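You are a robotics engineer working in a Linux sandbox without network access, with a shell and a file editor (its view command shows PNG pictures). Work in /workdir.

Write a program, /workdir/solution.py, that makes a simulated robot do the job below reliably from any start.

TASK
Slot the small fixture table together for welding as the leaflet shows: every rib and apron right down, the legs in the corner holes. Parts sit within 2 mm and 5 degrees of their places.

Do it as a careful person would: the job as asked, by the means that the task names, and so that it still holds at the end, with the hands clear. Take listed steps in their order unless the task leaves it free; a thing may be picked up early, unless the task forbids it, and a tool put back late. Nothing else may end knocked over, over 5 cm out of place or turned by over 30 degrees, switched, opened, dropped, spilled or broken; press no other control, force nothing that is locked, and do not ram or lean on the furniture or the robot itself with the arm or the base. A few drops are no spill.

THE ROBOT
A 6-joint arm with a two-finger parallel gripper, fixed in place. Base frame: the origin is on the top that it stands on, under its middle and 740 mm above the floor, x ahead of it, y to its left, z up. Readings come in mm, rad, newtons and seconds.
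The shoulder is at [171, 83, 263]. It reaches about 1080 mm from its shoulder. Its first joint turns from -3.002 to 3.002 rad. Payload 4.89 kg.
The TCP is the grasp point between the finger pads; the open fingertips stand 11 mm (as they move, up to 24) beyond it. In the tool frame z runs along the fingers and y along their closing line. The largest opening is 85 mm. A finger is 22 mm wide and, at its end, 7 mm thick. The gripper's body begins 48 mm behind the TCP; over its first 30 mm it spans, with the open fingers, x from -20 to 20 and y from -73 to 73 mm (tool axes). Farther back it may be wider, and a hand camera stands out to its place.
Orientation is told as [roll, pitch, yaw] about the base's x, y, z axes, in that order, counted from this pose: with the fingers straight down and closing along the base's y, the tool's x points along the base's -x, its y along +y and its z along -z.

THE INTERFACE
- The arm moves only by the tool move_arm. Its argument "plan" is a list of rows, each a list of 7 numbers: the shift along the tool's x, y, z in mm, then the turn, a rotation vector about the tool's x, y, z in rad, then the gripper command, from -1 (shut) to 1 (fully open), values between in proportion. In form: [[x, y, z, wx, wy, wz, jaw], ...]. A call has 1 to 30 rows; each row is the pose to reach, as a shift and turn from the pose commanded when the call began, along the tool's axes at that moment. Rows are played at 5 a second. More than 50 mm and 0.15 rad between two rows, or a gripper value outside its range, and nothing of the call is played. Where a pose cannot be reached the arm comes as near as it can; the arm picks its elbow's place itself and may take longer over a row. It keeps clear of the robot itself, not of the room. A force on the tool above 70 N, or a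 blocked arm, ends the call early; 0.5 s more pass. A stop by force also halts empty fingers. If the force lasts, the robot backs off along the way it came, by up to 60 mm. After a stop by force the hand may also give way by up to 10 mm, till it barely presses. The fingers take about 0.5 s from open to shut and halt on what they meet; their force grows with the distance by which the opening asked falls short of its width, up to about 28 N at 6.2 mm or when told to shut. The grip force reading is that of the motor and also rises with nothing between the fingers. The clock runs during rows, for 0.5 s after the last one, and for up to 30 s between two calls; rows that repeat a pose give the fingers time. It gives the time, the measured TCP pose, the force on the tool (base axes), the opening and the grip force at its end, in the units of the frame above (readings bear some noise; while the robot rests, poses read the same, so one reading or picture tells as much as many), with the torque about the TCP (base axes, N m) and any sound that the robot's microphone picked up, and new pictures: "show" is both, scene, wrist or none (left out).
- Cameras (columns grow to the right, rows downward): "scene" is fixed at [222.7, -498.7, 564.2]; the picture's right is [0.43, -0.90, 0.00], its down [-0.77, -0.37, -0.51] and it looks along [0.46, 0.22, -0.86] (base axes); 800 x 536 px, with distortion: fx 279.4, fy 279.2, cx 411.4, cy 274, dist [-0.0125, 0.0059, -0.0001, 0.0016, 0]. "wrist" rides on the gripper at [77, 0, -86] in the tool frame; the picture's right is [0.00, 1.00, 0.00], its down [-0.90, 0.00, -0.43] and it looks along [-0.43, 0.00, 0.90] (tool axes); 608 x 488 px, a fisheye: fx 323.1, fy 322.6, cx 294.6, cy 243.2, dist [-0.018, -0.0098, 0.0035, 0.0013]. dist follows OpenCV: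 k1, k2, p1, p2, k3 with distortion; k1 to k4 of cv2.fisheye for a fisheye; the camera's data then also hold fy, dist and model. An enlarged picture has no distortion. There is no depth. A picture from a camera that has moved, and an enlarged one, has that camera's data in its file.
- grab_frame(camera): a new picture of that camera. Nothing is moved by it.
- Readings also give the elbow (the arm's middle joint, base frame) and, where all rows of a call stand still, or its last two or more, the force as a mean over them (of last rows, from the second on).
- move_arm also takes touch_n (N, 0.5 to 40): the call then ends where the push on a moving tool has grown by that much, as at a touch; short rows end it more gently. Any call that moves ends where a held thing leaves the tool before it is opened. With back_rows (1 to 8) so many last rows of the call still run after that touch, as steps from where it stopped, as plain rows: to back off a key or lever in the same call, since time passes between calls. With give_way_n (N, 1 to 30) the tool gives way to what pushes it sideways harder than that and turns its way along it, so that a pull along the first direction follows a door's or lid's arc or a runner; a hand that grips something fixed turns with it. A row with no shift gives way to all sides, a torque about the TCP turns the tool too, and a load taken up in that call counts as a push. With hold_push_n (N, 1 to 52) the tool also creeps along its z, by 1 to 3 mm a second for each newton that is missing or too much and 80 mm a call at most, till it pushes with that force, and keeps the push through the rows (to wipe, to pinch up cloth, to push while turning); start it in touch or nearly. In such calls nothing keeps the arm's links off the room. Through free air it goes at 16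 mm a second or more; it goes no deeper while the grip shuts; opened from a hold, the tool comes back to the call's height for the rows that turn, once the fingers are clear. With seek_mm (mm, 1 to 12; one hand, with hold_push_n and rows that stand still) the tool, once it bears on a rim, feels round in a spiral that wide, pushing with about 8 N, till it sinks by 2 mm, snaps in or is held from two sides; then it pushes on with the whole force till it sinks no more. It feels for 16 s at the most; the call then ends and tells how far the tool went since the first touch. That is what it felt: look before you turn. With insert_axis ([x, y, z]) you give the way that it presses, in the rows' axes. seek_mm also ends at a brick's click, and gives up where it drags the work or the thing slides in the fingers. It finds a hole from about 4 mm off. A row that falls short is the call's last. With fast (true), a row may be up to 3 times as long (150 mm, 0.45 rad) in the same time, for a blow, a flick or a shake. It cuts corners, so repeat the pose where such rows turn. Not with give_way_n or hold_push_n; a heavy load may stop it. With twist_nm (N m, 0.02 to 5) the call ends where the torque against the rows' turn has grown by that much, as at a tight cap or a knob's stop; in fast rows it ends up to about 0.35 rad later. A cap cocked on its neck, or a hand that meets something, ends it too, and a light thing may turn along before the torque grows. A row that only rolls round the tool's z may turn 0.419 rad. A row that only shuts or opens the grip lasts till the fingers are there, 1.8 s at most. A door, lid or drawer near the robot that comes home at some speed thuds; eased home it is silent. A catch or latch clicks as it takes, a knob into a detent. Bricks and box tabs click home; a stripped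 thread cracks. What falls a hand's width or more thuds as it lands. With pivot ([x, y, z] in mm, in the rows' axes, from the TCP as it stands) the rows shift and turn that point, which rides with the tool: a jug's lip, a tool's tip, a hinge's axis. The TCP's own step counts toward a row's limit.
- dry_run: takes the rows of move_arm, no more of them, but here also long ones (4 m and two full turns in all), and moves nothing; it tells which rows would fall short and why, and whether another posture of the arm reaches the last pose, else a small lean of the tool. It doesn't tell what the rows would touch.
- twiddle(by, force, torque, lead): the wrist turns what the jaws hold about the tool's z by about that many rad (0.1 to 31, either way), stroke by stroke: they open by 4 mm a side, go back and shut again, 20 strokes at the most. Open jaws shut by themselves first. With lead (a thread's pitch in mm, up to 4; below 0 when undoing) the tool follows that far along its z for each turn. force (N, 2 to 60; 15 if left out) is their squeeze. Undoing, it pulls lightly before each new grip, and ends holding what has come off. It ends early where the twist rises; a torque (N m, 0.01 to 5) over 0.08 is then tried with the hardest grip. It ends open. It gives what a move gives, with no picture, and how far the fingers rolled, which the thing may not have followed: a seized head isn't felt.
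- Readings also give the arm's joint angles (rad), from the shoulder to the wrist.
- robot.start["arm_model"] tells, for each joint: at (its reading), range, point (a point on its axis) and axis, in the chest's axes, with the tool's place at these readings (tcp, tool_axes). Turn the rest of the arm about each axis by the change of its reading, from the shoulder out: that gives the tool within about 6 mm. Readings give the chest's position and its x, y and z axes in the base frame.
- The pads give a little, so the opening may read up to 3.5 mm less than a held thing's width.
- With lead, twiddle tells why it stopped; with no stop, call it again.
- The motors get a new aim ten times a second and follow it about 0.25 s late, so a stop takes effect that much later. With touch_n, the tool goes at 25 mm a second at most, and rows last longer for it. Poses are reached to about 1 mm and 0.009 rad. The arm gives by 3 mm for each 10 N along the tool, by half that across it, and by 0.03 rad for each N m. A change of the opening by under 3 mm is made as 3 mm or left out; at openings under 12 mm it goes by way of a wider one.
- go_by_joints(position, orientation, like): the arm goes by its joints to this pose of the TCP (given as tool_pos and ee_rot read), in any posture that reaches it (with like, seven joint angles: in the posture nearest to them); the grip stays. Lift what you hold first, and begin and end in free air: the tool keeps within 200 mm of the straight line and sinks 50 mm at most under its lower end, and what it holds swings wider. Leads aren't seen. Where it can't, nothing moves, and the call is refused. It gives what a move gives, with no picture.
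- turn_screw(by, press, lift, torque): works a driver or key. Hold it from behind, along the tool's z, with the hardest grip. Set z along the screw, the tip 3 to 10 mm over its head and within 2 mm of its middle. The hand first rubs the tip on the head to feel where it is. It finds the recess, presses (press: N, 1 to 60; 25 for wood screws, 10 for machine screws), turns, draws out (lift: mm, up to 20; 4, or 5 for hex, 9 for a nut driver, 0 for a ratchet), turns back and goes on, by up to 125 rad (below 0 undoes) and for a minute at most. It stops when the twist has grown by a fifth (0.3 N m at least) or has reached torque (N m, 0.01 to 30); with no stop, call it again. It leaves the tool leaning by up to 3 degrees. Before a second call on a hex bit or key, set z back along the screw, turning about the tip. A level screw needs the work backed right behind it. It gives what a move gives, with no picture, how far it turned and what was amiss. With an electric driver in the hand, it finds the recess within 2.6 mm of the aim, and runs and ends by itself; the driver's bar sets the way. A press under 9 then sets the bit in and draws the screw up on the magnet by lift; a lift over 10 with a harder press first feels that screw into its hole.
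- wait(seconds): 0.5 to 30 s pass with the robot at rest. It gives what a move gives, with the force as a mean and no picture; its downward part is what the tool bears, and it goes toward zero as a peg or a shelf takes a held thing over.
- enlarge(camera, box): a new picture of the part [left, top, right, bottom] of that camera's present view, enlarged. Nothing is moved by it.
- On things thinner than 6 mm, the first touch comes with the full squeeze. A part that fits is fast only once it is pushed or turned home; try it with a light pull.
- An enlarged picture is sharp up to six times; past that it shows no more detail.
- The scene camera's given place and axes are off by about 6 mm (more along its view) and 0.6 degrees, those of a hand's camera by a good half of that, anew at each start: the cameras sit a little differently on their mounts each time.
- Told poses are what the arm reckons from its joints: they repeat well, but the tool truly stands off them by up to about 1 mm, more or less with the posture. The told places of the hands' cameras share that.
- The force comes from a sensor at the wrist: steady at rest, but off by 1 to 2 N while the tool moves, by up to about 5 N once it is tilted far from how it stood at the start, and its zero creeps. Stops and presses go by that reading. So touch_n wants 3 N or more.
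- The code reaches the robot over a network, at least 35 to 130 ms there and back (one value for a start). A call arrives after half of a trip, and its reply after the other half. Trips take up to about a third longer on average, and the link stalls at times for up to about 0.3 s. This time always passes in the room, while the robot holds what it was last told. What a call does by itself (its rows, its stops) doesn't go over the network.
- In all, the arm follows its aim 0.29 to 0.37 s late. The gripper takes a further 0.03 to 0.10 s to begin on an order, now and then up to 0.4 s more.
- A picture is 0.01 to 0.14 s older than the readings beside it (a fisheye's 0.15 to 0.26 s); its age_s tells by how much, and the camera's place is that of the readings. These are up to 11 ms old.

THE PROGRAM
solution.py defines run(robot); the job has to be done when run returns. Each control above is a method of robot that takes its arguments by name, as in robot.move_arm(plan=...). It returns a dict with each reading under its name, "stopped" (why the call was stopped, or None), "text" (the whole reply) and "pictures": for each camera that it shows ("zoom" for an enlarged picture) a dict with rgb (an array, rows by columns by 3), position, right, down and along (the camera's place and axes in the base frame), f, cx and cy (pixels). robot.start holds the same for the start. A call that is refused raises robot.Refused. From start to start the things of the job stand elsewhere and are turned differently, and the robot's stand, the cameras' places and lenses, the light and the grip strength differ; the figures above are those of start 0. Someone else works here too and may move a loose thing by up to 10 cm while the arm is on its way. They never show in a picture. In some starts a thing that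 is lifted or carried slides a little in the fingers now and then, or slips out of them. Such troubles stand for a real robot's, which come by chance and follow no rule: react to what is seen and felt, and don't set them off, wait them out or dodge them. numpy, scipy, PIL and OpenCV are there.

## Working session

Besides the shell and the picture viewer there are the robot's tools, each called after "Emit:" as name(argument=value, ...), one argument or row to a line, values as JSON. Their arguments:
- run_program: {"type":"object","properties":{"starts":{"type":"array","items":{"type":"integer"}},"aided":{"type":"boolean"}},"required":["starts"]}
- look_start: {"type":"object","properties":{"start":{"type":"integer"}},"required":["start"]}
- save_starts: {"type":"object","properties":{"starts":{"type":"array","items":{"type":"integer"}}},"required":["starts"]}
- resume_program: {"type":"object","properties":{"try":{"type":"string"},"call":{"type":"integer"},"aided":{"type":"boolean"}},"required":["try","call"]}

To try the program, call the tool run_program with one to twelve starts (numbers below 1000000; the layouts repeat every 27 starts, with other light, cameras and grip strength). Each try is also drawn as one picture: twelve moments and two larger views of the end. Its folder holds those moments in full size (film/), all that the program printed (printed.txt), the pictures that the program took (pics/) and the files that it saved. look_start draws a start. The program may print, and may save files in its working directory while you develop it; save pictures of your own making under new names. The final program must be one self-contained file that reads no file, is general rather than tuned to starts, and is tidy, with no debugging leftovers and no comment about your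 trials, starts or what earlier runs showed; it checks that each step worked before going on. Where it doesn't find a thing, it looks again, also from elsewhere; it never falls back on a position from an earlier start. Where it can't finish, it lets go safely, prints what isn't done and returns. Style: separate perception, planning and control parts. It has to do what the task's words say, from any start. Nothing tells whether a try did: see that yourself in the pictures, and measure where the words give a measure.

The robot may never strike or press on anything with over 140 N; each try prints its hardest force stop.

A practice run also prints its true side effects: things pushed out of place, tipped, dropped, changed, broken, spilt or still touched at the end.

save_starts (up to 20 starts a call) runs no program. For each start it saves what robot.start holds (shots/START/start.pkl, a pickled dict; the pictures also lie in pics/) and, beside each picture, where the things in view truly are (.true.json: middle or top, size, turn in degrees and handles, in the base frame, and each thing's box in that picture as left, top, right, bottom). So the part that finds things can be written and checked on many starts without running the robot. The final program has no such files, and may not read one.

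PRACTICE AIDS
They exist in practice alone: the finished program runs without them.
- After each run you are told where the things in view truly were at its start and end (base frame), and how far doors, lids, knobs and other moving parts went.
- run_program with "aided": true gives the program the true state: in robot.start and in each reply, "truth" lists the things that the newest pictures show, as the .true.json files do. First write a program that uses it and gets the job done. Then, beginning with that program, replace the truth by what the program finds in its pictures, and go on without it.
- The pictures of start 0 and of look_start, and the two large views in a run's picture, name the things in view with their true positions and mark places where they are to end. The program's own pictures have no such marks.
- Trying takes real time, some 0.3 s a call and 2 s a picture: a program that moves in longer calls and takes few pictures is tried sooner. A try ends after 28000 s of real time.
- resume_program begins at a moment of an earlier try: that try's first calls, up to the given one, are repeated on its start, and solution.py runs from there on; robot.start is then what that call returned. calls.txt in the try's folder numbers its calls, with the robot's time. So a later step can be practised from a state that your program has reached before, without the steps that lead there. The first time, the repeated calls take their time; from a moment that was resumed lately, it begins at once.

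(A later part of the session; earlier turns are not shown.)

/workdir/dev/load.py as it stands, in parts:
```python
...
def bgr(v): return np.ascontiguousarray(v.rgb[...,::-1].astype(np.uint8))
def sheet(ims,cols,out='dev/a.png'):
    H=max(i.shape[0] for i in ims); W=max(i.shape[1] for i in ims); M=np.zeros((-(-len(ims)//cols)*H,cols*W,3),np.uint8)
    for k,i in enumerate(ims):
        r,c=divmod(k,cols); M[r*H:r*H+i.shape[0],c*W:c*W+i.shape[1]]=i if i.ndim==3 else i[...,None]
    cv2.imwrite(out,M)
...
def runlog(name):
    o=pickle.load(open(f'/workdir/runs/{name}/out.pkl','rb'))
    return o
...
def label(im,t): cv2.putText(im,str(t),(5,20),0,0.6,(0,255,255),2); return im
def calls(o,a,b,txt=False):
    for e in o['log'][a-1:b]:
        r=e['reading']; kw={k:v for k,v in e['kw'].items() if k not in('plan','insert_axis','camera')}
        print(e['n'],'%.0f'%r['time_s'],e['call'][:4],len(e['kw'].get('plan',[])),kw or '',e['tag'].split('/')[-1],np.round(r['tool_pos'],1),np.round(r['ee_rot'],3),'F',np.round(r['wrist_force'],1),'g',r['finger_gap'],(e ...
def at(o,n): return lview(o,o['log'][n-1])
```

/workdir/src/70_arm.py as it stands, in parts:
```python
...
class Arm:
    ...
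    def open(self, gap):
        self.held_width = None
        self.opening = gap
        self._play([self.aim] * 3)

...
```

View /workdir/runs/017_start31/film.png

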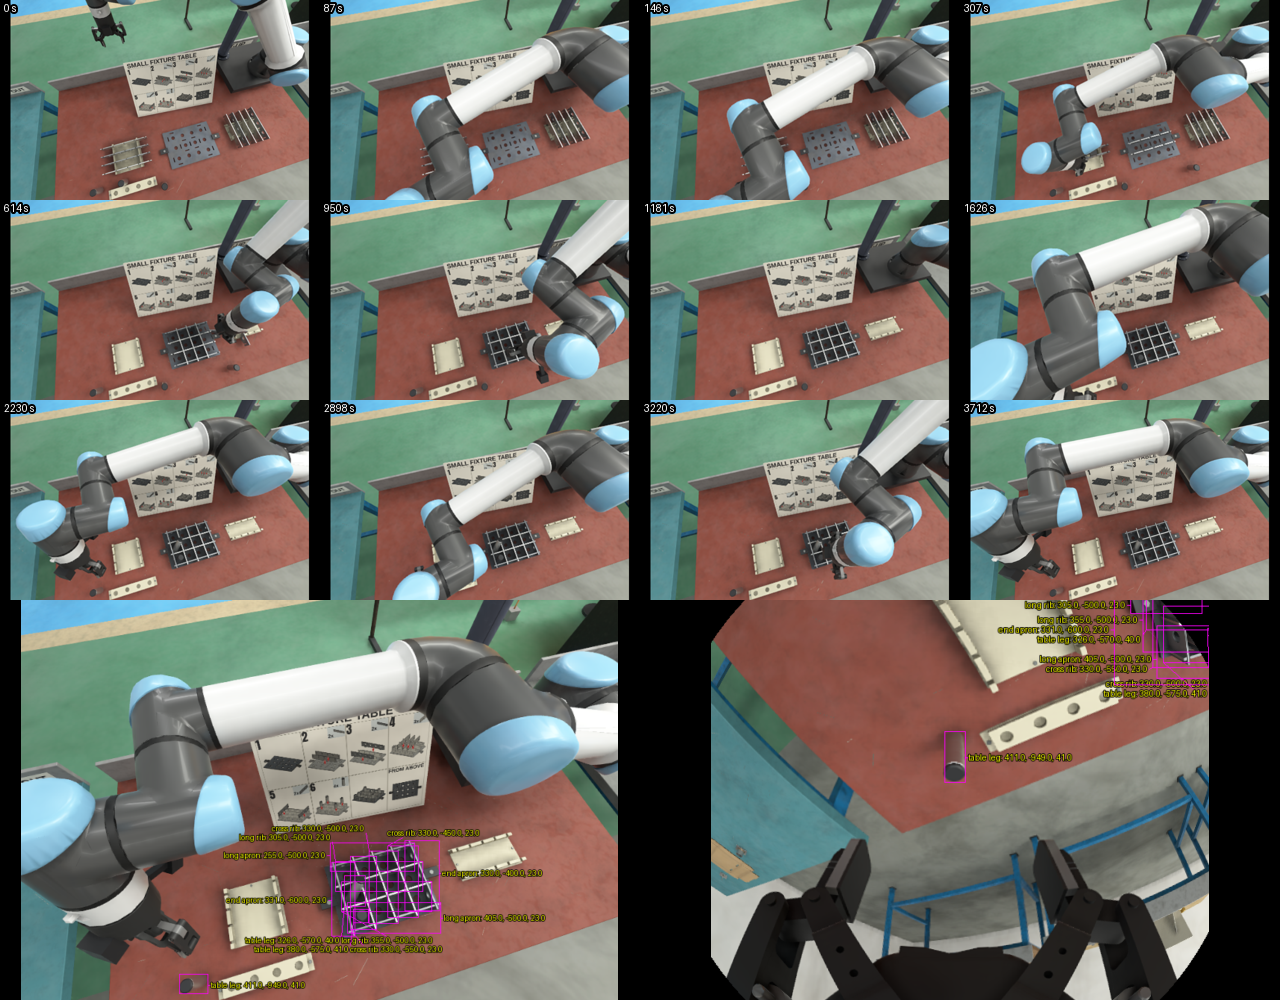

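```bash
cd /workdir; grep -n -E "DROP|SETBACK|STOP|SEEK|plan_|lower|fit_held|fit_set|> P" runs/017_start31/trace.txt | cut -c1-200 | awk -F: '$1>150' | head -50; sed -n 104,118p runs/017_start31/trace.txt | cut -c1-200
```

```text
173: 641  1558 surest_leg P[ 489.7 -949.6   80.7] -> P[ 489.2 -949.6   81.7] [0. 0. 1.] [1.0s]
174: 641  1558 plan_leg_move (Grip(P[-7.9 -0.  -2.1] z[ 0.71  0.   -0.71]), P[ 489.2 -949.6   81.7], P[ 380.1 -573.7   82. ]) [0.6s]
175: 650  1582 fit_held_leg [0. 0. 0.] [0.2s]
176: 654  1608 SEEK advance_leg/set_leg/lower None
177: 654  1608 lower -0.58 [0.0s]
178: 661  1622 fit_set_leg [-0.55 -0.08  0.26] [0.3s]
186: 706  1725 fit_set_leg None [0.3s]
188: 710  1733 fit_set_leg None [0.3s]
191: 723  1764 SETBACK there is no way for the arm to go [ 248.4 -975.5  268.6]
193: 736  1800 surest_leg P[ 405.8 -942.2  107.1] -> P[ 411.1 -948.2   81.2] [0. 0. 1.] [0.8s]
203: 761  1855 fit_set_leg [-0.38 -0.43 -0.35] [0.3s]
204: 765  1864 surest_leg P[ 466.2 -670.8   81.4] -> P[ 466.3 -671.1   81.5] [0. 0. 1.] [1.0s]
205: 765  1864 plan_leg_move (Grip(P[-0.  -0.  -4.9] z[ 0.  0. -1.]), P[ 466.3 -671.1   81.5], P[ 280.1 -573.9   82. ]) [0.4s]
206: 771  1876 DROP advance_leg/set_leg/bring_leg 10 15
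207: 772  1881 SETBACK the held thing slipped in or out of the fingers [ 280.4 -573.2  141.8]
211: 796  1940 surest_leg P[ 376.8 -543.2  118.9] -> P[ 379.7 -574.2   81.9] [0. 0. 1.] [1.0s]
221: 822  2000 fit_set_leg [-0.41 -0.05  0.09] [0.3s]
222: 826  2008 fit_set_leg [ 0.04  0.03 -0.04] [0.3s]
223: 826  2008 plan_leg_move None [1.1s]
224: 830  2019 surest_leg P[ 410.5 -948.3   81.6] -> P[ 410.3 -949.1   80.9] [0. 0. 1.] [1.0s]
225: 830  2019 plan_leg_move None [0.4s]
226: 834  2028 surest_leg P[ 411.1 -948.2   81.2] -> P[ 410.5 -948.3   81.5] [0. 0. 1.] [1.0s]
227: 834  2028 plan_leg_move None [0.4s]
228: 838  2039 fit_set_leg [-0.07  0.35  0.2 ] [0.3s]
229: 838  2039 plan_leg_move None [1.2s]
230: 838  2039 plan_leg_move None [1.1s]
231: 838  2039 plan_leg_move None [1.0s]
232: 838  2039 plan_leg_move None [1.0s]
233: 838  2039 plan_leg_move None [1.0s]
234: 838  2039 plan_leg_move None [1.0s]
235: 838  2039 plan_leg_move None [1.0s]
236: 838  2039 plan_leg_move None [1.0s]
237: 838  2039 plan_leg_move None [1.0s]
238: 838  2039 plan_leg_move None [1.0s]
239: 838  2039 plan_leg_move None [1.0s]
240: 838  2039 plan_leg_move None [1.0s]
241: 838  2039 plan_parking None [12.3s]
242: 842  2061 surest_leg P[ 410.3 -949.1   80.9] -> P[ 410.9 -948.    81.6] [0. 0. 1.] [0.9s]
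243: 842  2061 plan_leg_move None [0.4s]
244: 842  2061 plan_leg_move None [0.4s]
245: 842  2061 plan_leg_move None [0.3s]
246: 842  2061 plan_leg_move None [0.3s]
247: 842  2061 plan_leg_move None [0.3s]
248: 842  2061 plan_leg_move None [0.3s]
249: 842  2061 plan_leg_move None [0.3s]
250: 842  2061 plan_leg_move None [0.3s]
251: 842  2061 plan_leg_move None [0.3s]
252: 842  2061 plan_leg_move None [0.3s]
253: 842  2061 plan_leg_move None [0.3s]
254: 842  2061 plan_leg_move None [0.3s]
 364   912 surest_leg P[ 410.2 -948.2   81.4] -> P[ 411.  -948.2   80.8] [0. 0. 1.] [1.0s]
 370   928 find_legs ((P[ 466.6 -670.8   82.6], 0.77), (P[ 390.2 -459.2   34.5], 0.41), (P[ 365.5 -615.1   78.9], 0.39), (P[ 263.7 -616.8   12.5], 0.35), (P[ 376.6 -569.8   80.1], 0.35), (P[ 363.7 -57
 374   937 surest_leg P[ 466.6 -670.8   82.6] -> P[ 466.2 -670.8   81.4] [0. 0. 1.] [1.0s]
 376   941 fit_seated_part long rib d[-0.61 -0.09  0.2 ] r[-0. -3. -0.] 0.63 [0.1s]
 379   950 fit_seated_part long rib d[-0.22  0.11  0.1 ] r[1. 4. 0.] 0.66 [0.1s]
 382   960 fit_seated_part long apron d[-0.63 -0.14  0.14] r[-2. -3. -0.] 0.76 [0.1s]
 385   969 fit_seated_part long apron d[-0.63  0.08  0.11] r[ 0.  5. -0.] 0.65 [0.1s]
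 387   974 fit_seated_part cross rib d[-0.73 -0.02  0.68] r[-2. -0. -0.] 0.73 [0.1s]
 389   976 fit_seated_part cross rib d[0.71 0.02 0.68] r[ 2. -1. -0.] 0.70 [0.1s]
 391   978 fit_seated_part cross rib d[1.   0.02 0.57] r[ 2.  3. -0.] 0.77 [0.1s]
 393   981 fit_seated_part end apron d[-0.35 -0.12  0.62] r[-4. -0. -0.] 0.75 [0.1s]
 395   983 fit_seated_part end apron d[0.37 0.25 0.52] r[ 6. -2. -0.] 0.86 [0.1s]
 399   991 surest_leg P[ 480.8 -361.7   81.5] -> P[ 481.  -361.8   81.6] [0. 0. 1.] [0.9s]
 399   991 plan_leg_move (Grip(P[-0.  -0.  -4.9] z[ 0.  0. -1.]), P[ 481.  -361.8   81.6], P[ 380.1 -573.7   82. ]) [0.4s]
 404  1006 DROP advance_leg/set_leg/bring_leg 5 17
```

```bash
cd /workdir; cat src/50_leg.py src/55_bench.py
```

```text
# ======================================================================================
# Perception: legs
# ======================================================================================

def darkness(view):
    """Near 1 on things as black as a leg's cap, near 0 on the bench, steel and the floor."""
    if "darkness" not in view.cache:
        red = redness(view.rgb)
        bench = (red > 0.12) & ~view.hidden
        level = np.median(view.rgb[bench, 0]) if bench.mean() > 0.03 else 1.4 * np.median(view.rgb[~view.hidden])
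        black = np.clip((0.75 - view.rgb.max(-1) / level) / 0.25, 0, 1) * np.clip((0.13 - red) / 0.08, 0, 1)
        view.cache["darkness"] = (black * ~view.hidden).astype(np.float32)
    return view.cache["darkness"]


class LegSight:
    """Legs with these cap places and axes, as they show from a camera."""

    def __init__(self, caps, axes, camera):
        self.caps, self.axes = caps[:, None], axes[:, None]
        sight = camera - self.caps
        self.above = (sight * self.axes).sum(-1, keepdims=True)
        across = sight - self.above * self.axes
        self.aside = np.linalg.norm(across, axis=-1, keepdims=True) + 1e-6
        self.near = across / self.aside
        self.side = np.cross(self.axes, self.near)

    def ring(self, depth, radius, angles):
        """Points and tangents round the leg, `depth` below the cap's top; angle 0 faces the camera."""
        cos, sin = np.cos(angles)[..., None], np.sin(angles)[..., None]
        middle = self.caps - np.asarray(depth, float)[..., None] * self.axes
        return middle + radius * (cos * self.near + sin * self.side), cos * self.side - sin * self.near

    def edges(self, count, whole=True):
        """Points and tangents of the cap's rim, its seam, both flanks and the foot, and which of them show.

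        Of a leg that is not seen whole, only the end that stands out of the table counts.
        """
        arc = np.linspace(-1.3, 1.3, count)
        grazing = np.arccos(np.minimum(LEG_RADIUS / self.aside[..., 0], 1))
        depths = np.linspace(CAP_HEIGHT + 3, LEG_LENGTH - SPIGOT_HEIGHT - (4 if whole else BODY_HEIGHT + 8), count)
        rim = self.ring(1.3, LEG_RADIUS - 0.2, arc + np.pi * (self.above[..., 0] > 0))
        seam = self.ring(np.where(grazing > 0, CAP_HEIGHT, 1.3), LEG_RADIUS - 0.2, arc)
        flanks = [(self.ring(depths, LEG_RADIUS, sign * grazing + 0 * arc)[0], self.axes + 0 * rim[1])
                  for sign in (-1, 1)]
        foot = self.ring(LEG_LENGTH - SPIGOT_HEIGHT, LEG_RADIUS, arc)
        points, tangents = (np.concatenate(group, 1) for group in zip(rim, seam, *flanks, foot))
        group = np.arange(5 * count) // count
        shows = (group < 2) | (self.aside[..., 0] > 2 * LEG_RADIUS) & (whole | (group < 4))
        return points, tangents, shows

    def blackness(self, view):
        """How much blacker the cap is than what lies round it, and whether that can be seen."""
        arc = np.linspace(-1.0, 1.0, 4)
        far = arc + np.pi * (self.above[..., 0] > 0)
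        band = self.ring(3.3, LEG_RADIUS, arc)[0]
        cap = np.concatenate([band, np.where(self.above > 0.3 * self.aside, self.ring(0, 9.5, far)[0], band)], 1)
        beyond = self.ring(-3.0, LEG_RADIUS + 3.5, far)[0]
        body = self.ring(CAP_HEIGHT + 7, LEG_RADIUS + 3, arc)[0]
        beside = [self.ring(3.0, LEG_RADIUS + 4.5, sign * (np.pi / 2 + 0.3 * arc))[0] for sign in (-1, 1)]
        inside = view.project(cap)
        around = sample(darkness(view), view.project(np.concatenate([beyond, body, *beside], 1)))
        around = around.reshape(len(cap), 4, -1).mean(2)
        contrast = sample(darkness(view), inside).mean(1) - (around.max(1) + around.mean(1)) / 2
        return contrast, view.clear(inside).mean(1) > 0.7


def leg_support(views, caps, axes, blur=1.0):
    """How well the pictures bear out a leg at each of these places (0 to 1)."""
    total, count = np.zeros(len(caps)), np.zeros(len(caps))
    for view in views:
        sight = LegSight(caps, axes, view.position)
        points, tangents, shows = sight.edges(6)
        support, seen = edge_support(view, points, tangents, blur)
        found, visible = ((values * shows).reshape(len(caps), 5, -1).sum(2) for values in (support, seen))
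        edges = np.exp((visible * np.log(0.1 + found / np.maximum(visible, 1))).sum(1) / np.maximum(visible.sum(1), 1))
        black, in_view = sight.blackness(view)
        total += in_view * np.log(edges * np.clip(black, 0.04, 0.6) / 0.6) / 2
        count += in_view
    return np.exp(total / np.maximum(count, 1)) * np.minimum(count / min(len(views), 2), 1) ** 2


def black_spots(view):
    """A map of black spots of a cap's size, and the pixels of its peaks."""
    size = view.focal[0] * 4.0 / view.position[2]
    soft = [cv2.GaussianBlur(darkness(view), (0, 0), size * k) for k in (0.5, 1.8, 4.5)]
    spot = np.maximum(soft[0] - soft[1], 1.5 * (soft[1] - soft[2]))
    rows, columns = np.nonzero((spot == ndimage.maximum_filter(spot, int(6 * size))) & (spot > 0.12))
    return cv2.dilate(np.clip(spot, 0, 0.7), np.ones((3, 3))), np.column_stack([columns, rows])


def cap_candidates(views, heights, wanted, count):
    """Wanted places at these heights where the rays to black spots in several pictures meet."""
    maps, peaks = zip(*map(black_spots, views))
    places = np.concatenate([view.on_level(pixels, z) for view, pixels in zip(views, peaks) for z in heights])
    places = places[wanted(places)]
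    if not len(places):
        return places
    pixels = [view.project(places) for view in views]
    seen = np.array([view.clear(p) for view, p in zip(views, pixels)])
    values = np.array([sample(spots, p) for spots, p in zip(maps, pixels)])
    scores = (np.sqrt(values) * seen).sum(0) / np.maximum(seen.sum(0), 2)
    return places[best_apart(places, scores, 8, count)]


def sunk(caps, axes):
    """How far these legs would reach below the bench top."""
    rim = LEG_RADIUS * np.hypot(axes[..., 0], axes[..., 1])
    return np.maximum(rim - np.minimum(caps[..., 2], caps[..., 2] - axes[..., 2] * LEG_LENGTH), 0)


def climb_leg(views, cap, axis, freedom):
    """The best-supported leg near this one, and its support.

    `freedom` scales the search for the cap's place (first row) and for the axis (second row).
    """
    for size, move in zip(np.geomspace(3.0, 0.4, 8), np.random.default_rng(0).normal(size=(8, 80, 2, 3))):
        move[0] = 0
        caps = cap + size * move[:, 0] * freedom[0]
        axes = unit(axis + 2 * size / LEG_LENGTH * move[:, 1] * freedom[1])
        support = leg_support(views, caps, axes, 1.0 if size < 1.5 else 2.0) - 0.01 * sunk(caps, axes)
        cap, axis = caps[np.argmax(support)], axes[np.argmax(support)]
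    return Pose(cap, axes_about(axis)), support.max()


def directions(tilts):
    return np.array([np.sin(tilt) * heading(angle) + np.cos(tilt) * UP for tilt in tilts
                     for angle in np.linspace(0, 2 * np.pi, 1 + int(48 * np.sin(tilt)), endpoint=False)])


def find_legs(views, wanted, count=8):
    """Likely legs among the wanted places, the surest first, each with its support."""
    level, free, fixed = (1, 1, 0), (1, 1, 1), (0, 0, 0)
    standing = cap_candidates(views, (LEG_LENGTH, LEG_LENGTH + SPIGOT_HEIGHT), wanted, 20 * count)
    lying = cap_candidates(views, (12, 16, 20, 24), wanted, 15 * count) * level + LEG_RADIUS * UP
    leaning = cap_candidates(views, np.arange(12, 135, 4), wanted, 5 * count)
    found = []
    for caps, tilts, freedom, likelihood in ((standing, [0], (free, fixed), 1.0),
                                             (lying, [np.pi / 2], (level, level), 1.0),
                                             (leaning, np.arange(0.2, 2.3, 0.16), (free, free), 0.88)):
        if not len(caps):
            continue
        axes = np.tile(directions(tilts), (len(caps), 1))
        caps = np.repeat(caps, len(axes) // len(caps), 0) + 2 * axes * freedom[0]
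        support = leg_support(views, caps, axes, 2.0) - 0.01 * sunk(caps, axes)
        for i in best_apart(caps, support, 8, 2 * count):
            leg, best = climb_leg(views, caps[i], axes[i], np.array(freedom))
            found.append((leg, best * likelihood))
    caps = np.array([leg.position for leg, _ in found]).reshape(-1, 3)
    return [found[i] for i in best_apart(caps, [support for _, support in found], 20, count)]


def fit_leg(views, leg, shift, tilt, reaches, whole=True):
    def edges(pose, view):
        points, tangents, shows = LegSight(np.zeros((1, 3)), UP[None], camera_in(pose, view)).edges(14, whole)
        return points[shows], tangents[shows]

    return fit_edges(views, edges, leg, (*np.broadcast_to(shift, 3), tilt, tilt, 1e-6), reaches)


def surest_leg(views, guess, wanted):
    """The leg that close pictures show at `guess` or another wanted place, or None."""
    guesses = [climb_leg(views, guess.position, guess.axes[:, 2], np.array([(1, 1, 1), (0, 0, 0)])),
               *find_legs(views, wanted, 3)]
    fits = [(*fit_leg(views, leg, 2, 0.05, (5, 3, 2)), support) for leg, support in guesses]
    leg, share, support = max(fits, key=lambda fit: fit[1] + fit[2] / 2)
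    if share + support / 2 < 0.93:
        return None
    return Pose(leg.position, np.eye(3)) if tilt_of(leg.axes[:, 2]) < 0.025 else leg


def fit_held_leg(view, hand, held):
    """A leg's pose in the hand, which differs from `held` where a picture shows that it has slid."""
    legs = hand @ held.shifted(combinations(span(18, 1.0), [0], span(18, 1.0)))
    axes = np.broadcast_to(legs.axes[:, 2], legs.position.shape)
    likely = best_apart(legs.position, leg_support([view], legs.position, axes, 1.5), 3, 6)
    _, unslid = fit_leg([view], hand @ held, 1.0, 0.015, (6, 3, 2))
    leg, share = max((fit_leg([view], Pose(legs.position[i], legs.axes), 1.5, 0.015, (6, 3, 2)) for i in likely),
                     key=lambda fit: fit[1])
    return held.shifted((hand.inverse() @ leg).position - held.position) if share > max(0.7, unslid + 0.2) else held


def fit_set_leg(views, socket):
    """The pose of a leg that stands among the ribs in or beside this socket, or None."""
    caps = socket.position + combinations(span(12, 0.8), span(12, 0.8), np.arange(-1, 7.5, 0.8))
    support = np.zeros(len(caps))
    for view in views:
        points, tangents, _ = LegSight(caps, np.tile(UP, (len(caps), 1)), view.position).edges(8, False)
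        rim, seam, left, right, _ = edge_support(view, points, tangents, 1.2)[0].reshape(len(caps), 5, -1).mean(2).T
        support += (2 * seam + rim + (left + right) / 2) / 4 / len(views)
    if support.max() < 0.38:
        return None
    leg, _ = fit_leg(views, Pose(caps[np.argmax(support)], np.eye(3)), 0.7, 0.02, (3, 2), False)
    return Pose(leg.position, np.eye(3))


def stands_in(leg, socket):
    shift = leg.position - socket.position
    return np.linalg.norm(shift[:2]) < 3.5 and abs(shift[2]) < 2.7


# ======================================================================================
# Perception: what is where on the bench
# ======================================================================================

SEATED_WITHIN = 2.0


@dataclass(eq=False)
class Solid:
    """A box, or a cylinder about its z, with these half sizes."""
    pose: Pose
    half: tuple
    round: bool = False

    def distance(self, points):
        local = np.abs((points - self.pose.position) @ self.pose.axes)
        if self.round:
            local = np.stack([np.hypot(local[..., 0], local[..., 1]), 0 * local[..., 0], local[..., 2]], -1)
        outside = local - self.half
        return np.linalg.norm(np.maximum(outside, 0), axis=-1) + np.minimum(outside.max(-1), 0)


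def block(middle, angle, length, width, height):
    """A box that stands on the bench."""
    return Solid(Pose(np.array([*middle[:2], height / 2]), turn(UP * angle)), (length / 2, width / 2, height / 2))


def leg_solid(leg):
    return Solid(leg.backed(LEG_LENGTH / 2), (LEG_RADIUS, LEG_RADIUS, LEG_LENGTH / 2), True)


def part_solid(part):
    return Solid(part.pose.backed(BODY_HEIGHT / 2), (part.kind.length / 2, THICKNESS / 2, BODY_HEIGHT / 2))


def rack_solids(parts):
    """The base and the two combs of the rack that these parts stand in."""
    middle = np.mean([part.pose.position for part in parts], 0)
    along, angle = parts[0].pose.axes[:, 0], np.arctan2(*parts[0].pose.axes[1::-1, 0])
    comb, width = parts[0].kind.length / 2 - COMB_INSET, len(parts) * RACK_PITCH - 8
    return [block(middle, angle, 2 * comb + COMB_SIZE[0], width, RACK_BASE),
            *(block(middle + side * comb * along, angle, COMB_SIZE[0], width, COMB_SIZE[1]) for side in (-1, 1))]


def find_leaflet(views, plate):
    """The leaflet behind the plate as a list of one solid, or of none."""
    width, height = LEAFLET_SIZE
    face = Pose(np.zeros(3), turn([-LEAFLET_LEAN, 0, 0]))
    corners = face.carry(np.array([[-0.5, 0, 0], [0.5, 0, 0], [0.5, 0, 1], [-0.5, 0, 1]]) * [width, 0, height])
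    sides = np.roll(corners, -1, 0) - corners
    points = np.concatenate([corners + share * sides for share in np.linspace(0.05, 0.95, 10)])
    tangents = np.tile(unit(sides), (10, 1))
    foot = Pose(plate.at(0, 230, -PLATE_TOP), turn(UP * plate.yaw))
    for blur, *ranges in ((5, span(200, 12.5), span(140, 7), span(0.4, 0.05)), (2, span(12, 3), span(9, 3), span(0.04, 0.01))):
        feet = foot.nudged(combinations(ranges[0], ranges[1], [0], [0], [0], ranges[2]))
        found = [edge_support(view, feet.carry(points), feet.swing(tangents), blur) for view in views]
        support, seen = np.sum(found, (0, 3), float)
        scores = support / np.maximum(seen, len(points))
        foot = feet[np.argmax(scores)]
    return [Solid((foot @ face).backed(-height / 2), (width / 2 + 2, 3, height / 2 + 2))] * int(scores.max() > 0.4)


class Ground:
    """The bench top as a map, with heights for whatever unknown things cover it.

    Small things count as low; large ones, like the leaning leaflet, rise from their rim inward.
    """
    CELL = 2.0
    HALF = np.array([520.0, 760.0])
    LOW, SLOPE, TALL = 12.0, 1.4, 270.0

    def __init__(self, plate):
        self.frame = Pose(plate.centre * [1, 1, 0], turn(UP * (plate.yaw - np.pi / 2)))
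        self.points = level_grid(plate.centre, self.HALF, 1 / self.CELL, 0, plate.yaw - np.pi / 2)
        self.red = np.zeros(self.points.shape[:2], bool)
        self.off_bench = self.off_unknown = self.into_large = np.full(self.red.shape, -1e3)
        self.rim = None  # a point on the front edge and the way outward, once measured closely

    def add(self, views, things):
        """Takes in what these pictures show of the bare bench; `things` are the solids known to be on it."""
        for view in views:
            pixels = view.project(self.points)
            steep = np.linalg.norm(self.points - view.position, axis=-1) < 2.6 * view.position[2]
            self.red |= steep & view.clear(pixels) & (sample(redness(view.rgb), pixels) > 0.1)
        patches = ndimage.label(ndimage.binary_opening(self.red))[0]
        bare = patches == np.argmax(np.bincount(patches[patches > 0], minlength=2))
        cells = np.argwhere(bare)[:, ::-1].astype(np.int32)
        hull = cv2.convexHull(np.concatenate([cells, cells * np.int32([0, 1])]))
        bench = cv2.fillConvexPoly(np.zeros(bare.shape, np.uint8), hull, 1) > 0
        unknown = bench & ~bare
        for solid in things:
            unknown[unknown] = solid.distance(self.points[unknown] + 8 * UP) > 7
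        unknown = ndimage.binary_opening(unknown, np.ones((7, 7)))
        large = ndimage.binary_propagation(self._signed(unknown) < -40, mask=unknown)
        self.off_bench, self.off_unknown, self.into_large = self._signed(bench), self._signed(unknown), -self._signed(large)

    def _signed(self, mask):
        """The distance to a region of the map, below zero within it."""
        if not mask.any():
            return np.full(mask.shape, 1e3)
        return (ndimage.distance_transform_edt(~mask) - ndimage.distance_transform_edt(mask)) * self.CELL

    def _cells(self, points):
        local = ((points - self.frame.position) @ self.frame.axes)[..., :2]
        cells = np.rint((np.clip(local, -self.HALF, self.HALF) + self.HALF) / self.CELL).astype(int)
        return cells[..., 1], cells[..., 0]

    def holds(self, points):
        """Whether loose things can lie at these points."""
        cells = self._cells(points)
        return (self.off_bench[cells] < 25) & (self.into_large[cells] < 40)

    def distance(self, points):
        cells, z = self._cells(points), points[..., 2]

        def over(off, height):
            return np.where(off > 0, np.hypot(off, np.maximum(z - height, 0)), z - height)

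        tall = (z - np.minimum(self.SLOPE * self.into_large[cells], self.TALL)) / np.hypot(1, self.SLOPE)
        off_bench = self.off_bench[cells]
        if self.rim:
            off_bench = np.maximum(off_bench, (points - self.rim[0]) @ self.rim[1])
        return np.min([over(off_bench, 0), over(self.off_unknown[cells], self.LOW), tall], 0)

    def open_places(self, room):
        """Places with this much bare bench all round, and far from large things."""
        free = (self.off_bench < -room) & (self.off_unknown > room) & (self.into_large < -3 * room)
        return self.points[::8, ::8][free[::8, ::8]]

    def front_edge(self):
        """Places along the edge that faces away from the robot, and the way outward."""
        rows = np.nonzero((self.off_bench < 0).any(1))[0][::12]
        return self.points[rows, (self.off_bench[rows] < 0).sum(1) - 1], self.frame.axes[:, 0]


def fit_bench_edge(view, place, outward):
    """The point of the bench's edge nearest to `place` and the true way outward; or None."""
    along, steps = np.cross(UP, outward), span(110, 4)
    points = place + np.outer(steps, along)
    pixels, _, height = find_edges(view, redness(view.rgb) * 400, points, along, 28)
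    found = height > 0.5 * np.percentile(height, 70)
    if np.sum(found & (height > 20)) < 12:
        return None
    offsets = (view.on_level(pixels[found], 0) - place) @ outward
    slope, offset = least_squares(lambda x: np.polyval(x, steps[found]) - offsets, [0, np.median(offsets)],
                                  loss="cauchy", f_scale=0.4).x
    return place + offset * outward, unit(outward - slope * along)


class Bench:
    """All that is known to be on the bench."""

    def __init__(self, plate):
        self.plate = plate
        self.ground = Ground(plate)
        self.fixtures = [block(plate.centre, plate.yaw, *PLATE_SIZE, PLATE_TOP),
                         *(block(plate.at(*place), plate.yaw, *CLAMP_SIZE) for place in CLAMP_PLACES)]
        self.parts, self.legs = [], []  # the loose ones
        self.seated, self.set_legs = {}, {}  # by their place on the plate

    def seat(self, kind, place):
        """The pose of a part that is right down in its place."""
        return Pose(self.plate.at(*place, BODY_HEIGHT), turn(UP * (self.plate.yaw + np.pi / 2 * (not kind.lengthwise))))

    def socket(self, hole):
        """The pose of a leg that stands in this hole."""
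        return Pose(self.plate.at(*hole, LEG_LENGTH - SPIGOT_HEIGHT), np.eye(3))

    def take_in(self, part):
        """Records a part that has been found, as seated if it is so."""
        for place in part.kind.places:
            seat = self.seat(part.kind, place)
            off = np.abs(seat.inverse().carry(part.pose.carry(part_corners(part.kind)))) - np.abs(part_corners(part.kind))
            if np.abs(off).max() < SEATED_WITHIN:
                self.seated[place] = Part(part.kind, seat)
                return
        self.parts.append(part)

    def over_plate(self, point):
        return self.fixtures[0].distance(point * [1, 1, 0]) < 5

    def all_parts(self):
        return [*self.parts, *self.seated.values()]

    def all_legs(self):
        return [*self.legs, *self.set_legs.values()]

    def missing_parts(self, kind):
        return len(kind.places) - sum(part.kind is kind for part in self.all_parts())

    def missing_legs(self):
        return LEG_COUNT - len(self.all_legs())

    def things(self, but=()):
        """The solids of everything except the ground and these parts or legs."""
        return [*self.fixtures, *(part_solid(part) for part in self.all_parts() if part not in but),
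                *(leg_solid(leg) for leg in self.all_legs() if leg not in but)]

    def solids(self, but=()):
        return [*self.things(but), self.ground]
```

```bash
cd /workdir; cat dev/load.py; sed -n 207,221p runs/017_start31/trace.txt | cut -c1-420
```

```text
import pickle,sys,glob,time,os
for f in sorted(glob.glob('/workdir/src/*.py')): exec(compile(open(f).read(),f,'exec'))
np.set_printoptions(precision=4,suppress=True,linewidth=200)
def pic(r): return list(r['pictures'].values())[0]
def tool(r): return Pose(np.array(r['tool_pos'],float),Rotation.from_euler('xyz',r['ee_rot']).as_matrix()@HAND_DOWN)
def mkview(r,mount):
    v=View(pic(r),mount); b=hand_balls(r['reading']['finger_gap']); v.hide(tool(r['reading']).carry(b[:,:3]),b[:,3]+2); return v
def bgr(v): return np.ascontiguousarray(v.rgb[...,::-1].astype(np.uint8))
def sheet(ims,cols,out='dev/a.png'):
    H=max(i.shape[0] for i in ims); W=max(i.shape[1] for i in ims); M=np.zeros((-(-len(ims)//cols)*H,cols*W,3),np.uint8)
    for k,i in enumerate(ims):
        r,c=divmod(k,cols); M[r*H:r*H+i.shape[0],c*W:c*W+i.shape[1]]=i if i.ndim==3 else i[...,None]
    cv2.imwrite(out,M)
def dots(im,v,pts,col=(0,255,0)):
    for p in v.project(pts):
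        if np.abs(p).max()<5000: cv2.circle(im,(int(p[0]*16),int(p[1]*16)),14,col,-1,cv2.LINE_AA,4)
def runlog(name):
    o=pickle.load(open(f'/workdir/runs/{name}/out.pkl','rb'))
    return o
def lview(o,e,mount=True):
    p=dict(pic(e)); p['rgb']=cv2.imdecode(p['rgb'],1)
    v=View(p,o['mount'] if mount else None)
    if mount:
        b=hand_balls(e['reading']['finger_gap']); v.hide(tool(e['reading']).carry(b[:,:3]),b[:,3]+1.5)
    return v
def tagged(o,*tags): return [e for e in o['log'] if e['tag'] in tags and e['call'] in ('enlarge','grab_frame')]
def label(im,t): cv2.putText(im,str(t),(5,20),0,0.6,(0,255,255),2); return im
def calls(o,a,b,txt=False):
    for e in o['log'][a-1:b]:
        r=e['reading']; kw={k:v for k,v in e['kw'].items() if k not in('plan','insert_axis','camera')}
        print(e['n'],'%.0f'%r['time_s'],e['call'][:4],len(e['kw'].get('plan',[])),kw or '',e['tag'].split('/')[-1],np.round(r['tool_pos'],1),np.round(r['ee_rot'],3),'F',np.round(r['wrist_force'],1),'g',r['finger_gap'],(e.get('stopped') or '')[:50],np.round(r['joint angles'],2) if txt else '',e['text'][:txt] if txt else '')
def at(o,n): return lview(o,o['log'][n-1])
 772  1881 SETBACK the held thing slipped in or out of the fingers [ 280.4 -573.2  141.8]
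 784  1910 find_legs ((P[  94.2 -445.6   33.7], 0.52), (P[ 332.3 -388.2   12.5], 0.46), (P[ 376.8 -543.2  118.9], 0.44), (P[ 388.7 -411.9   12.5], 0.40), (P[ 259.2 -409.7   36.4], 0.36), (P[ 397.5 -471.8  108.6], 0.34), (P[ 390.6 -438.    12.5], 0.34), (P[ 397.3 -567.9   12.5], 0.33))
 788  1921 surest_leg P[  94.2 -445.6   33.7] -> None None [1.0s]
 792  1931 surest_leg P[ 332.3 -388.2   12.5] -> None None [1.1s]
 796  1940 surest_leg P[ 376.8 -543.2  118.9] -> P[ 379.7 -574.2   81.9] [0. 0. 1.] [1.0s]
 799  1951 fit_seated_part long rib d[ 0.18 -0.02  0.2 ] r[-0.  6.  0.] 0.64 [0.1s]
 802  1960 fit_seated_part long rib d[ 0.2  -0.02  1.39] r[-1. -4. -0.] 0.55 [0.1s]
 805  1969 fit_seated_part long apron d[ 0.14 -0.08  0.09] r[-1.  2. -0.] 0.68 [0.1s]
 808  1978 fit_seated_part long apron d[-0.26  0.13  0.01] r[1. 0. 0.] 0.66 [0.1s]
 810  1984 fit_seated_part cross rib d[-0.16 -0.02  0.47] r[-2.  0. -0.] 0.70 [0.1s]
 812  1985 fit_seated_part cross rib d[0.37 0.01 0.17] r[ 2.  1. -0.] 0.67 [0.1s]
 814  1988 fit_seated_part cross rib d[0.5  0.06 0.32] r[ 3.  3. -0.] 0.75 [0.1s]
 816  1990 fit_seated_part end apron d[ 0.45 -0.03  0.86] r[-1. -2.  0.] 0.57 [0.1s]
 818  1993 fit_seated_part end apron d[-0.12  0.2  -0.18] r[ 5. -0.  0.] 0.92 [0.1s]
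 822  2000 fit_set_leg [-0.41 -0.05  0.09] [0.3s]
```

```bash
cd /workdir; cat > dev/t38.py <<'E'
exec(open('dev/load.py').read())
o=runlog('017_start31')
ns=[e['n'] for e in o['log'][772:797] if e['call'] in('enlarge','grab_frame')]
print(ns,[o['log'][n-1]['tag'] for n in ns])
sheet([label(cv2.resize(bgr(at(o,n)),None,fx=.75,fy=.75),n) for n in ns[1:5]],2)
calls(o,403,406); 
for e in o['log'][403:420]:
    if e.get('truth'): print(e['n'],[(t['name'],t.get('middle')) for t in e['truth'] if 'leg' in t['name']])
o=runlog('017_start34'); calls(o,1130,1140,200)
E
python dev/t38.py 2>&1 | cut -c1-420
```

```text
[778, 780, 782, 784, 786, 788, 790, 792, 794, 796] ['glance_at_legs/look_from', 'search_legs/look_round/look_from', 'search_legs/look_round/look_from', 'search_legs/look_round/look_from', 'search_legs/add_legs/inspect_leg/look_round/look_from', 'search_legs/add_legs/inspect_leg/look_round/look_from', 'search_legs/add_legs/inspect_leg/look_round/look_from', 'search_legs/add_legs/inspect_leg/look_round/look_from', 'sea
403 1005 move 4  take_leg [ 480.7 -361.9   76.7] [-0.002  0.    -0.916] F [0.8 0.8 0.4] g 24.7   
404 1006 move 5  take_leg [ 480.8 -362.   101.4] [-0.003 -0.002 -0.916] F [ 0.6  0.2 -2.7] g 24.7   
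405 1010 move 13  bring_leg [ 436.4 -454.7  141.8] [ 0.    -0.004 -1.108] F [ 1.5 -0.4 -0.3] g 0.0   
406 1012 move 3  let_go [ 436.4 -454.7  141.8] [ 0.    -0.004 -1.108] F [ 1.4 -0.2 -0.3] g 12.0   
404 [('table leg', None), ('table leg', None), ('table leg', None), ('table leg', None)]
405 [('table leg', None), ('table leg', None), ('table leg', None), ('table leg', None)]
406 [('table leg', None), ('table leg', None), ('table leg', None), ('table leg', None)]
407 [('table leg', None), ('table leg', None), ('table leg', None), ('table leg', None)]
408 [('table leg', None), ('table leg', None), ('table leg', None), ('table leg', None)]
409 [('table leg', None), ('table leg', None), ('table leg', None), ('table leg', None)]
410 [('table leg', None), ('table leg', None), ('table leg', None), ('table leg', None)]
411 [('table leg', None), ('table leg', None), ('table leg', None), ('table leg', None)]
412 [('table leg', None), ('table leg', None), ('table leg', None), ('table leg', None)]
413 [('table leg', None), ('table leg', None), ('table leg', None), ('table leg', None)]
414 [('table leg', None), ('table leg', None), ('table leg', None), ('table leg', None)]
415 [('table leg', None), ('table leg', None), ('table leg', None), ('table leg', None)]
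416 [('table leg', None), ('table leg', None), ('table leg', None), ('table leg', None)]
417 [('table leg', None), ('table leg', None), ('table leg', None), ('table leg', None)]
418 [('table leg', None), ('table leg', None), ('table leg', None), ('table leg', None)]
419 [('table leg', None), ('table leg', None), ('table leg', None), ('table leg', None)]
420 [('table leg', None), ('table leg', None), ('table leg', None), ('table leg', None)]
1130 3490 enla 0 {'box': [125, 60, 465, 400]} look_from [ 391.9 -196.4  199.4] [ 0.005 -0.048  0.264] F [-0.1  0.1 -0.2] g 84.7  [-0.92 -0.12  0.    2.37  2.26  1.52 -1.18] 1.39 times; it has an f, cx and cy of its own
1131 3495 move 21  look_from [ 434.9 -121.2  199.5] [-0.003 -0.047 -1.307] F [-0.3 -0.5  0.3] g 84.7  [-0.64 -0.09  0.    2.35  2.29  1.6   0.67] time_s: 3494.8
tool_pos: [434.9, -121.2, 199.5]
ee_rot: [-0.003, -0.047, -1.307]
wrist_force: [-0.3, -0.5, 0.3]
mean force: [-0.27, -0.35, 0.22]
torque: [0.09, -0.05, 0.01]
finger_gap: 84.7
finger_for
1132 3495 enla 0 {'box': [125, 60, 465, 400]} look_from [ 434.9 -121.2  199.5] [-0.003 -0.047 -1.307] F [-0.3 -0.5  0.3] g 84.7  [-0.64 -0.09  0.    2.35  2.29  1.6   0.67] 1.39 times; it has an f, cx and cy of its own
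1133 3505 move 21  look_from [329.8 -89.9 227.7] [ 0.    -0.051 -2.876] F [-0.4 -0.3  0. ] g 84.7  [-0.77 -0.46  0.    2.49  2.    1.61  2.1 ] time_s: 3504.8
tool_pos: [329.8, -89.9, 227.7]
ee_rot: [0.0, -0.051, -2.876]
wrist_force: [-0.4, -0.3, 0.0]
mean force: [-0.57, -0.17, -0.04]
torque: [0.04, -0.04, 0.01]
finger_gap: 84.7
finger_force:
1134 3505 enla 0 {'box': [125, 60, 465, 400]} look_from [329.8 -89.9 227.7] [ 0.    -0.051 -2.876] F [-0.4 -0.3  0. ] g 84.7  [-0.77 -0.46  0.    2.49  2.    1.61  2.1 ] 1.39 times; it has an f, cx and cy of its own
1135 3509 move 17  look_from [ 214.7 -203.1  201. ] [ 0.002  0.902 -2.093] F [-0.4 -0.3 -2. ] g 84.7  [-1.78 -0.02  0.    2.32  1.42  1.32  0.2 ] time_s: 3508.9
tool_pos: [214.7, -203.1, 201.0]
ee_rot: [0.002, 0.902, -2.093]
wrist_force: [-0.4, -0.3, -2.0]
mean force: [-0.61, -0.19, -2.05]
torque: [0.21, -0.13, 0.05]
finger_gap: 84.7
finger_for
1136 3509 enla 0 {'box': [125, 60, 465, 400]} look_from [ 214.7 -203.1  201. ] [ 0.002  0.902 -2.093] F [-0.4 -0.3 -2. ] g 84.7  [-1.78 -0.02  0.    2.32  1.42  1.32  0.2 ] 1.39 times; it has an f, cx and cy of its own
1137 3514 move 29 {'touch_n': 15} let_go [ 202.  -225.3  221.3] [ 0.449  0.117 -2.311] F [-1.4  0.8 -1.5] g 84.7  [-2.14 -1.06  0.    2.7   1.61  1.11  0.18] time_s: 3513.8
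tool_pos: [202.0, -225.3, 221.3]
ee_rot: [0.449, 0.117, -2.311]
wrist_force: [-1.4, 0.8, -1.5]
torque: [-0.17, -0.24, -0.01]
finger_gap: 84.7
finger_force: 0.0
joint angles: [-2.143, -1
1138 3516 move 30  look_from [ 202.  -225.3  221.3] [ 0.447  0.117 -2.311] F [-1.6  0.8 -1.4] g 84.7  [-2.14 -1.06  0.    2.7   1.61  1.11  0.18] time_s: 3515.9
tool_pos: [202.0, -225.3, 221.3]
ee_rot: [0.447, 0.117, -2.311]
wrist_force: [-1.6, 0.8, -1.4]
torque: [-0.16, -0.27, 0.0]
finger_gap: 84.7
finger_force: 0.1
joint angles: [-2.143, -1.0
1139 3517 move 30 {'touch_n': 15} let_go [ 202.  -225.3  221.3] [ 0.447  0.117 -2.311] F [-1.4  0.8 -1.2] g 84.7  [-2.14 -1.06  0.    2.7   1.61  1.11  0.18] time_s: 3517.4
tool_pos: [202.0, -225.3, 221.3]
ee_rot: [0.447, 0.117, -2.311]
wrist_force: [-1.4, 0.8, -1.2]
torque: [-0.16, -0.23, 0.0]
finger_gap: 84.7
finger_force: 0.1
joint angles: [-2.143, -1.0
1140 3519 move 30  look_from [ 202.  -225.3  221.3] [ 0.447  0.117 -2.311] F [-1.5  1.  -1.3] g 84.7  [-2.14 -1.06  0.    2.7   1.61  1.11  0.18] time_s: 3519.3
tool_pos: [202.0, -225.3, 221.3]
ee_rot: [0.447, 0.117, -2.311]
wrist_force: [-1.5, 1.0, -1.3]
torque: [-0.18, -0.23, -0.01]
finger_gap: 84.7
finger_force: 0.0
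joint angles: [-2.143, -1
```

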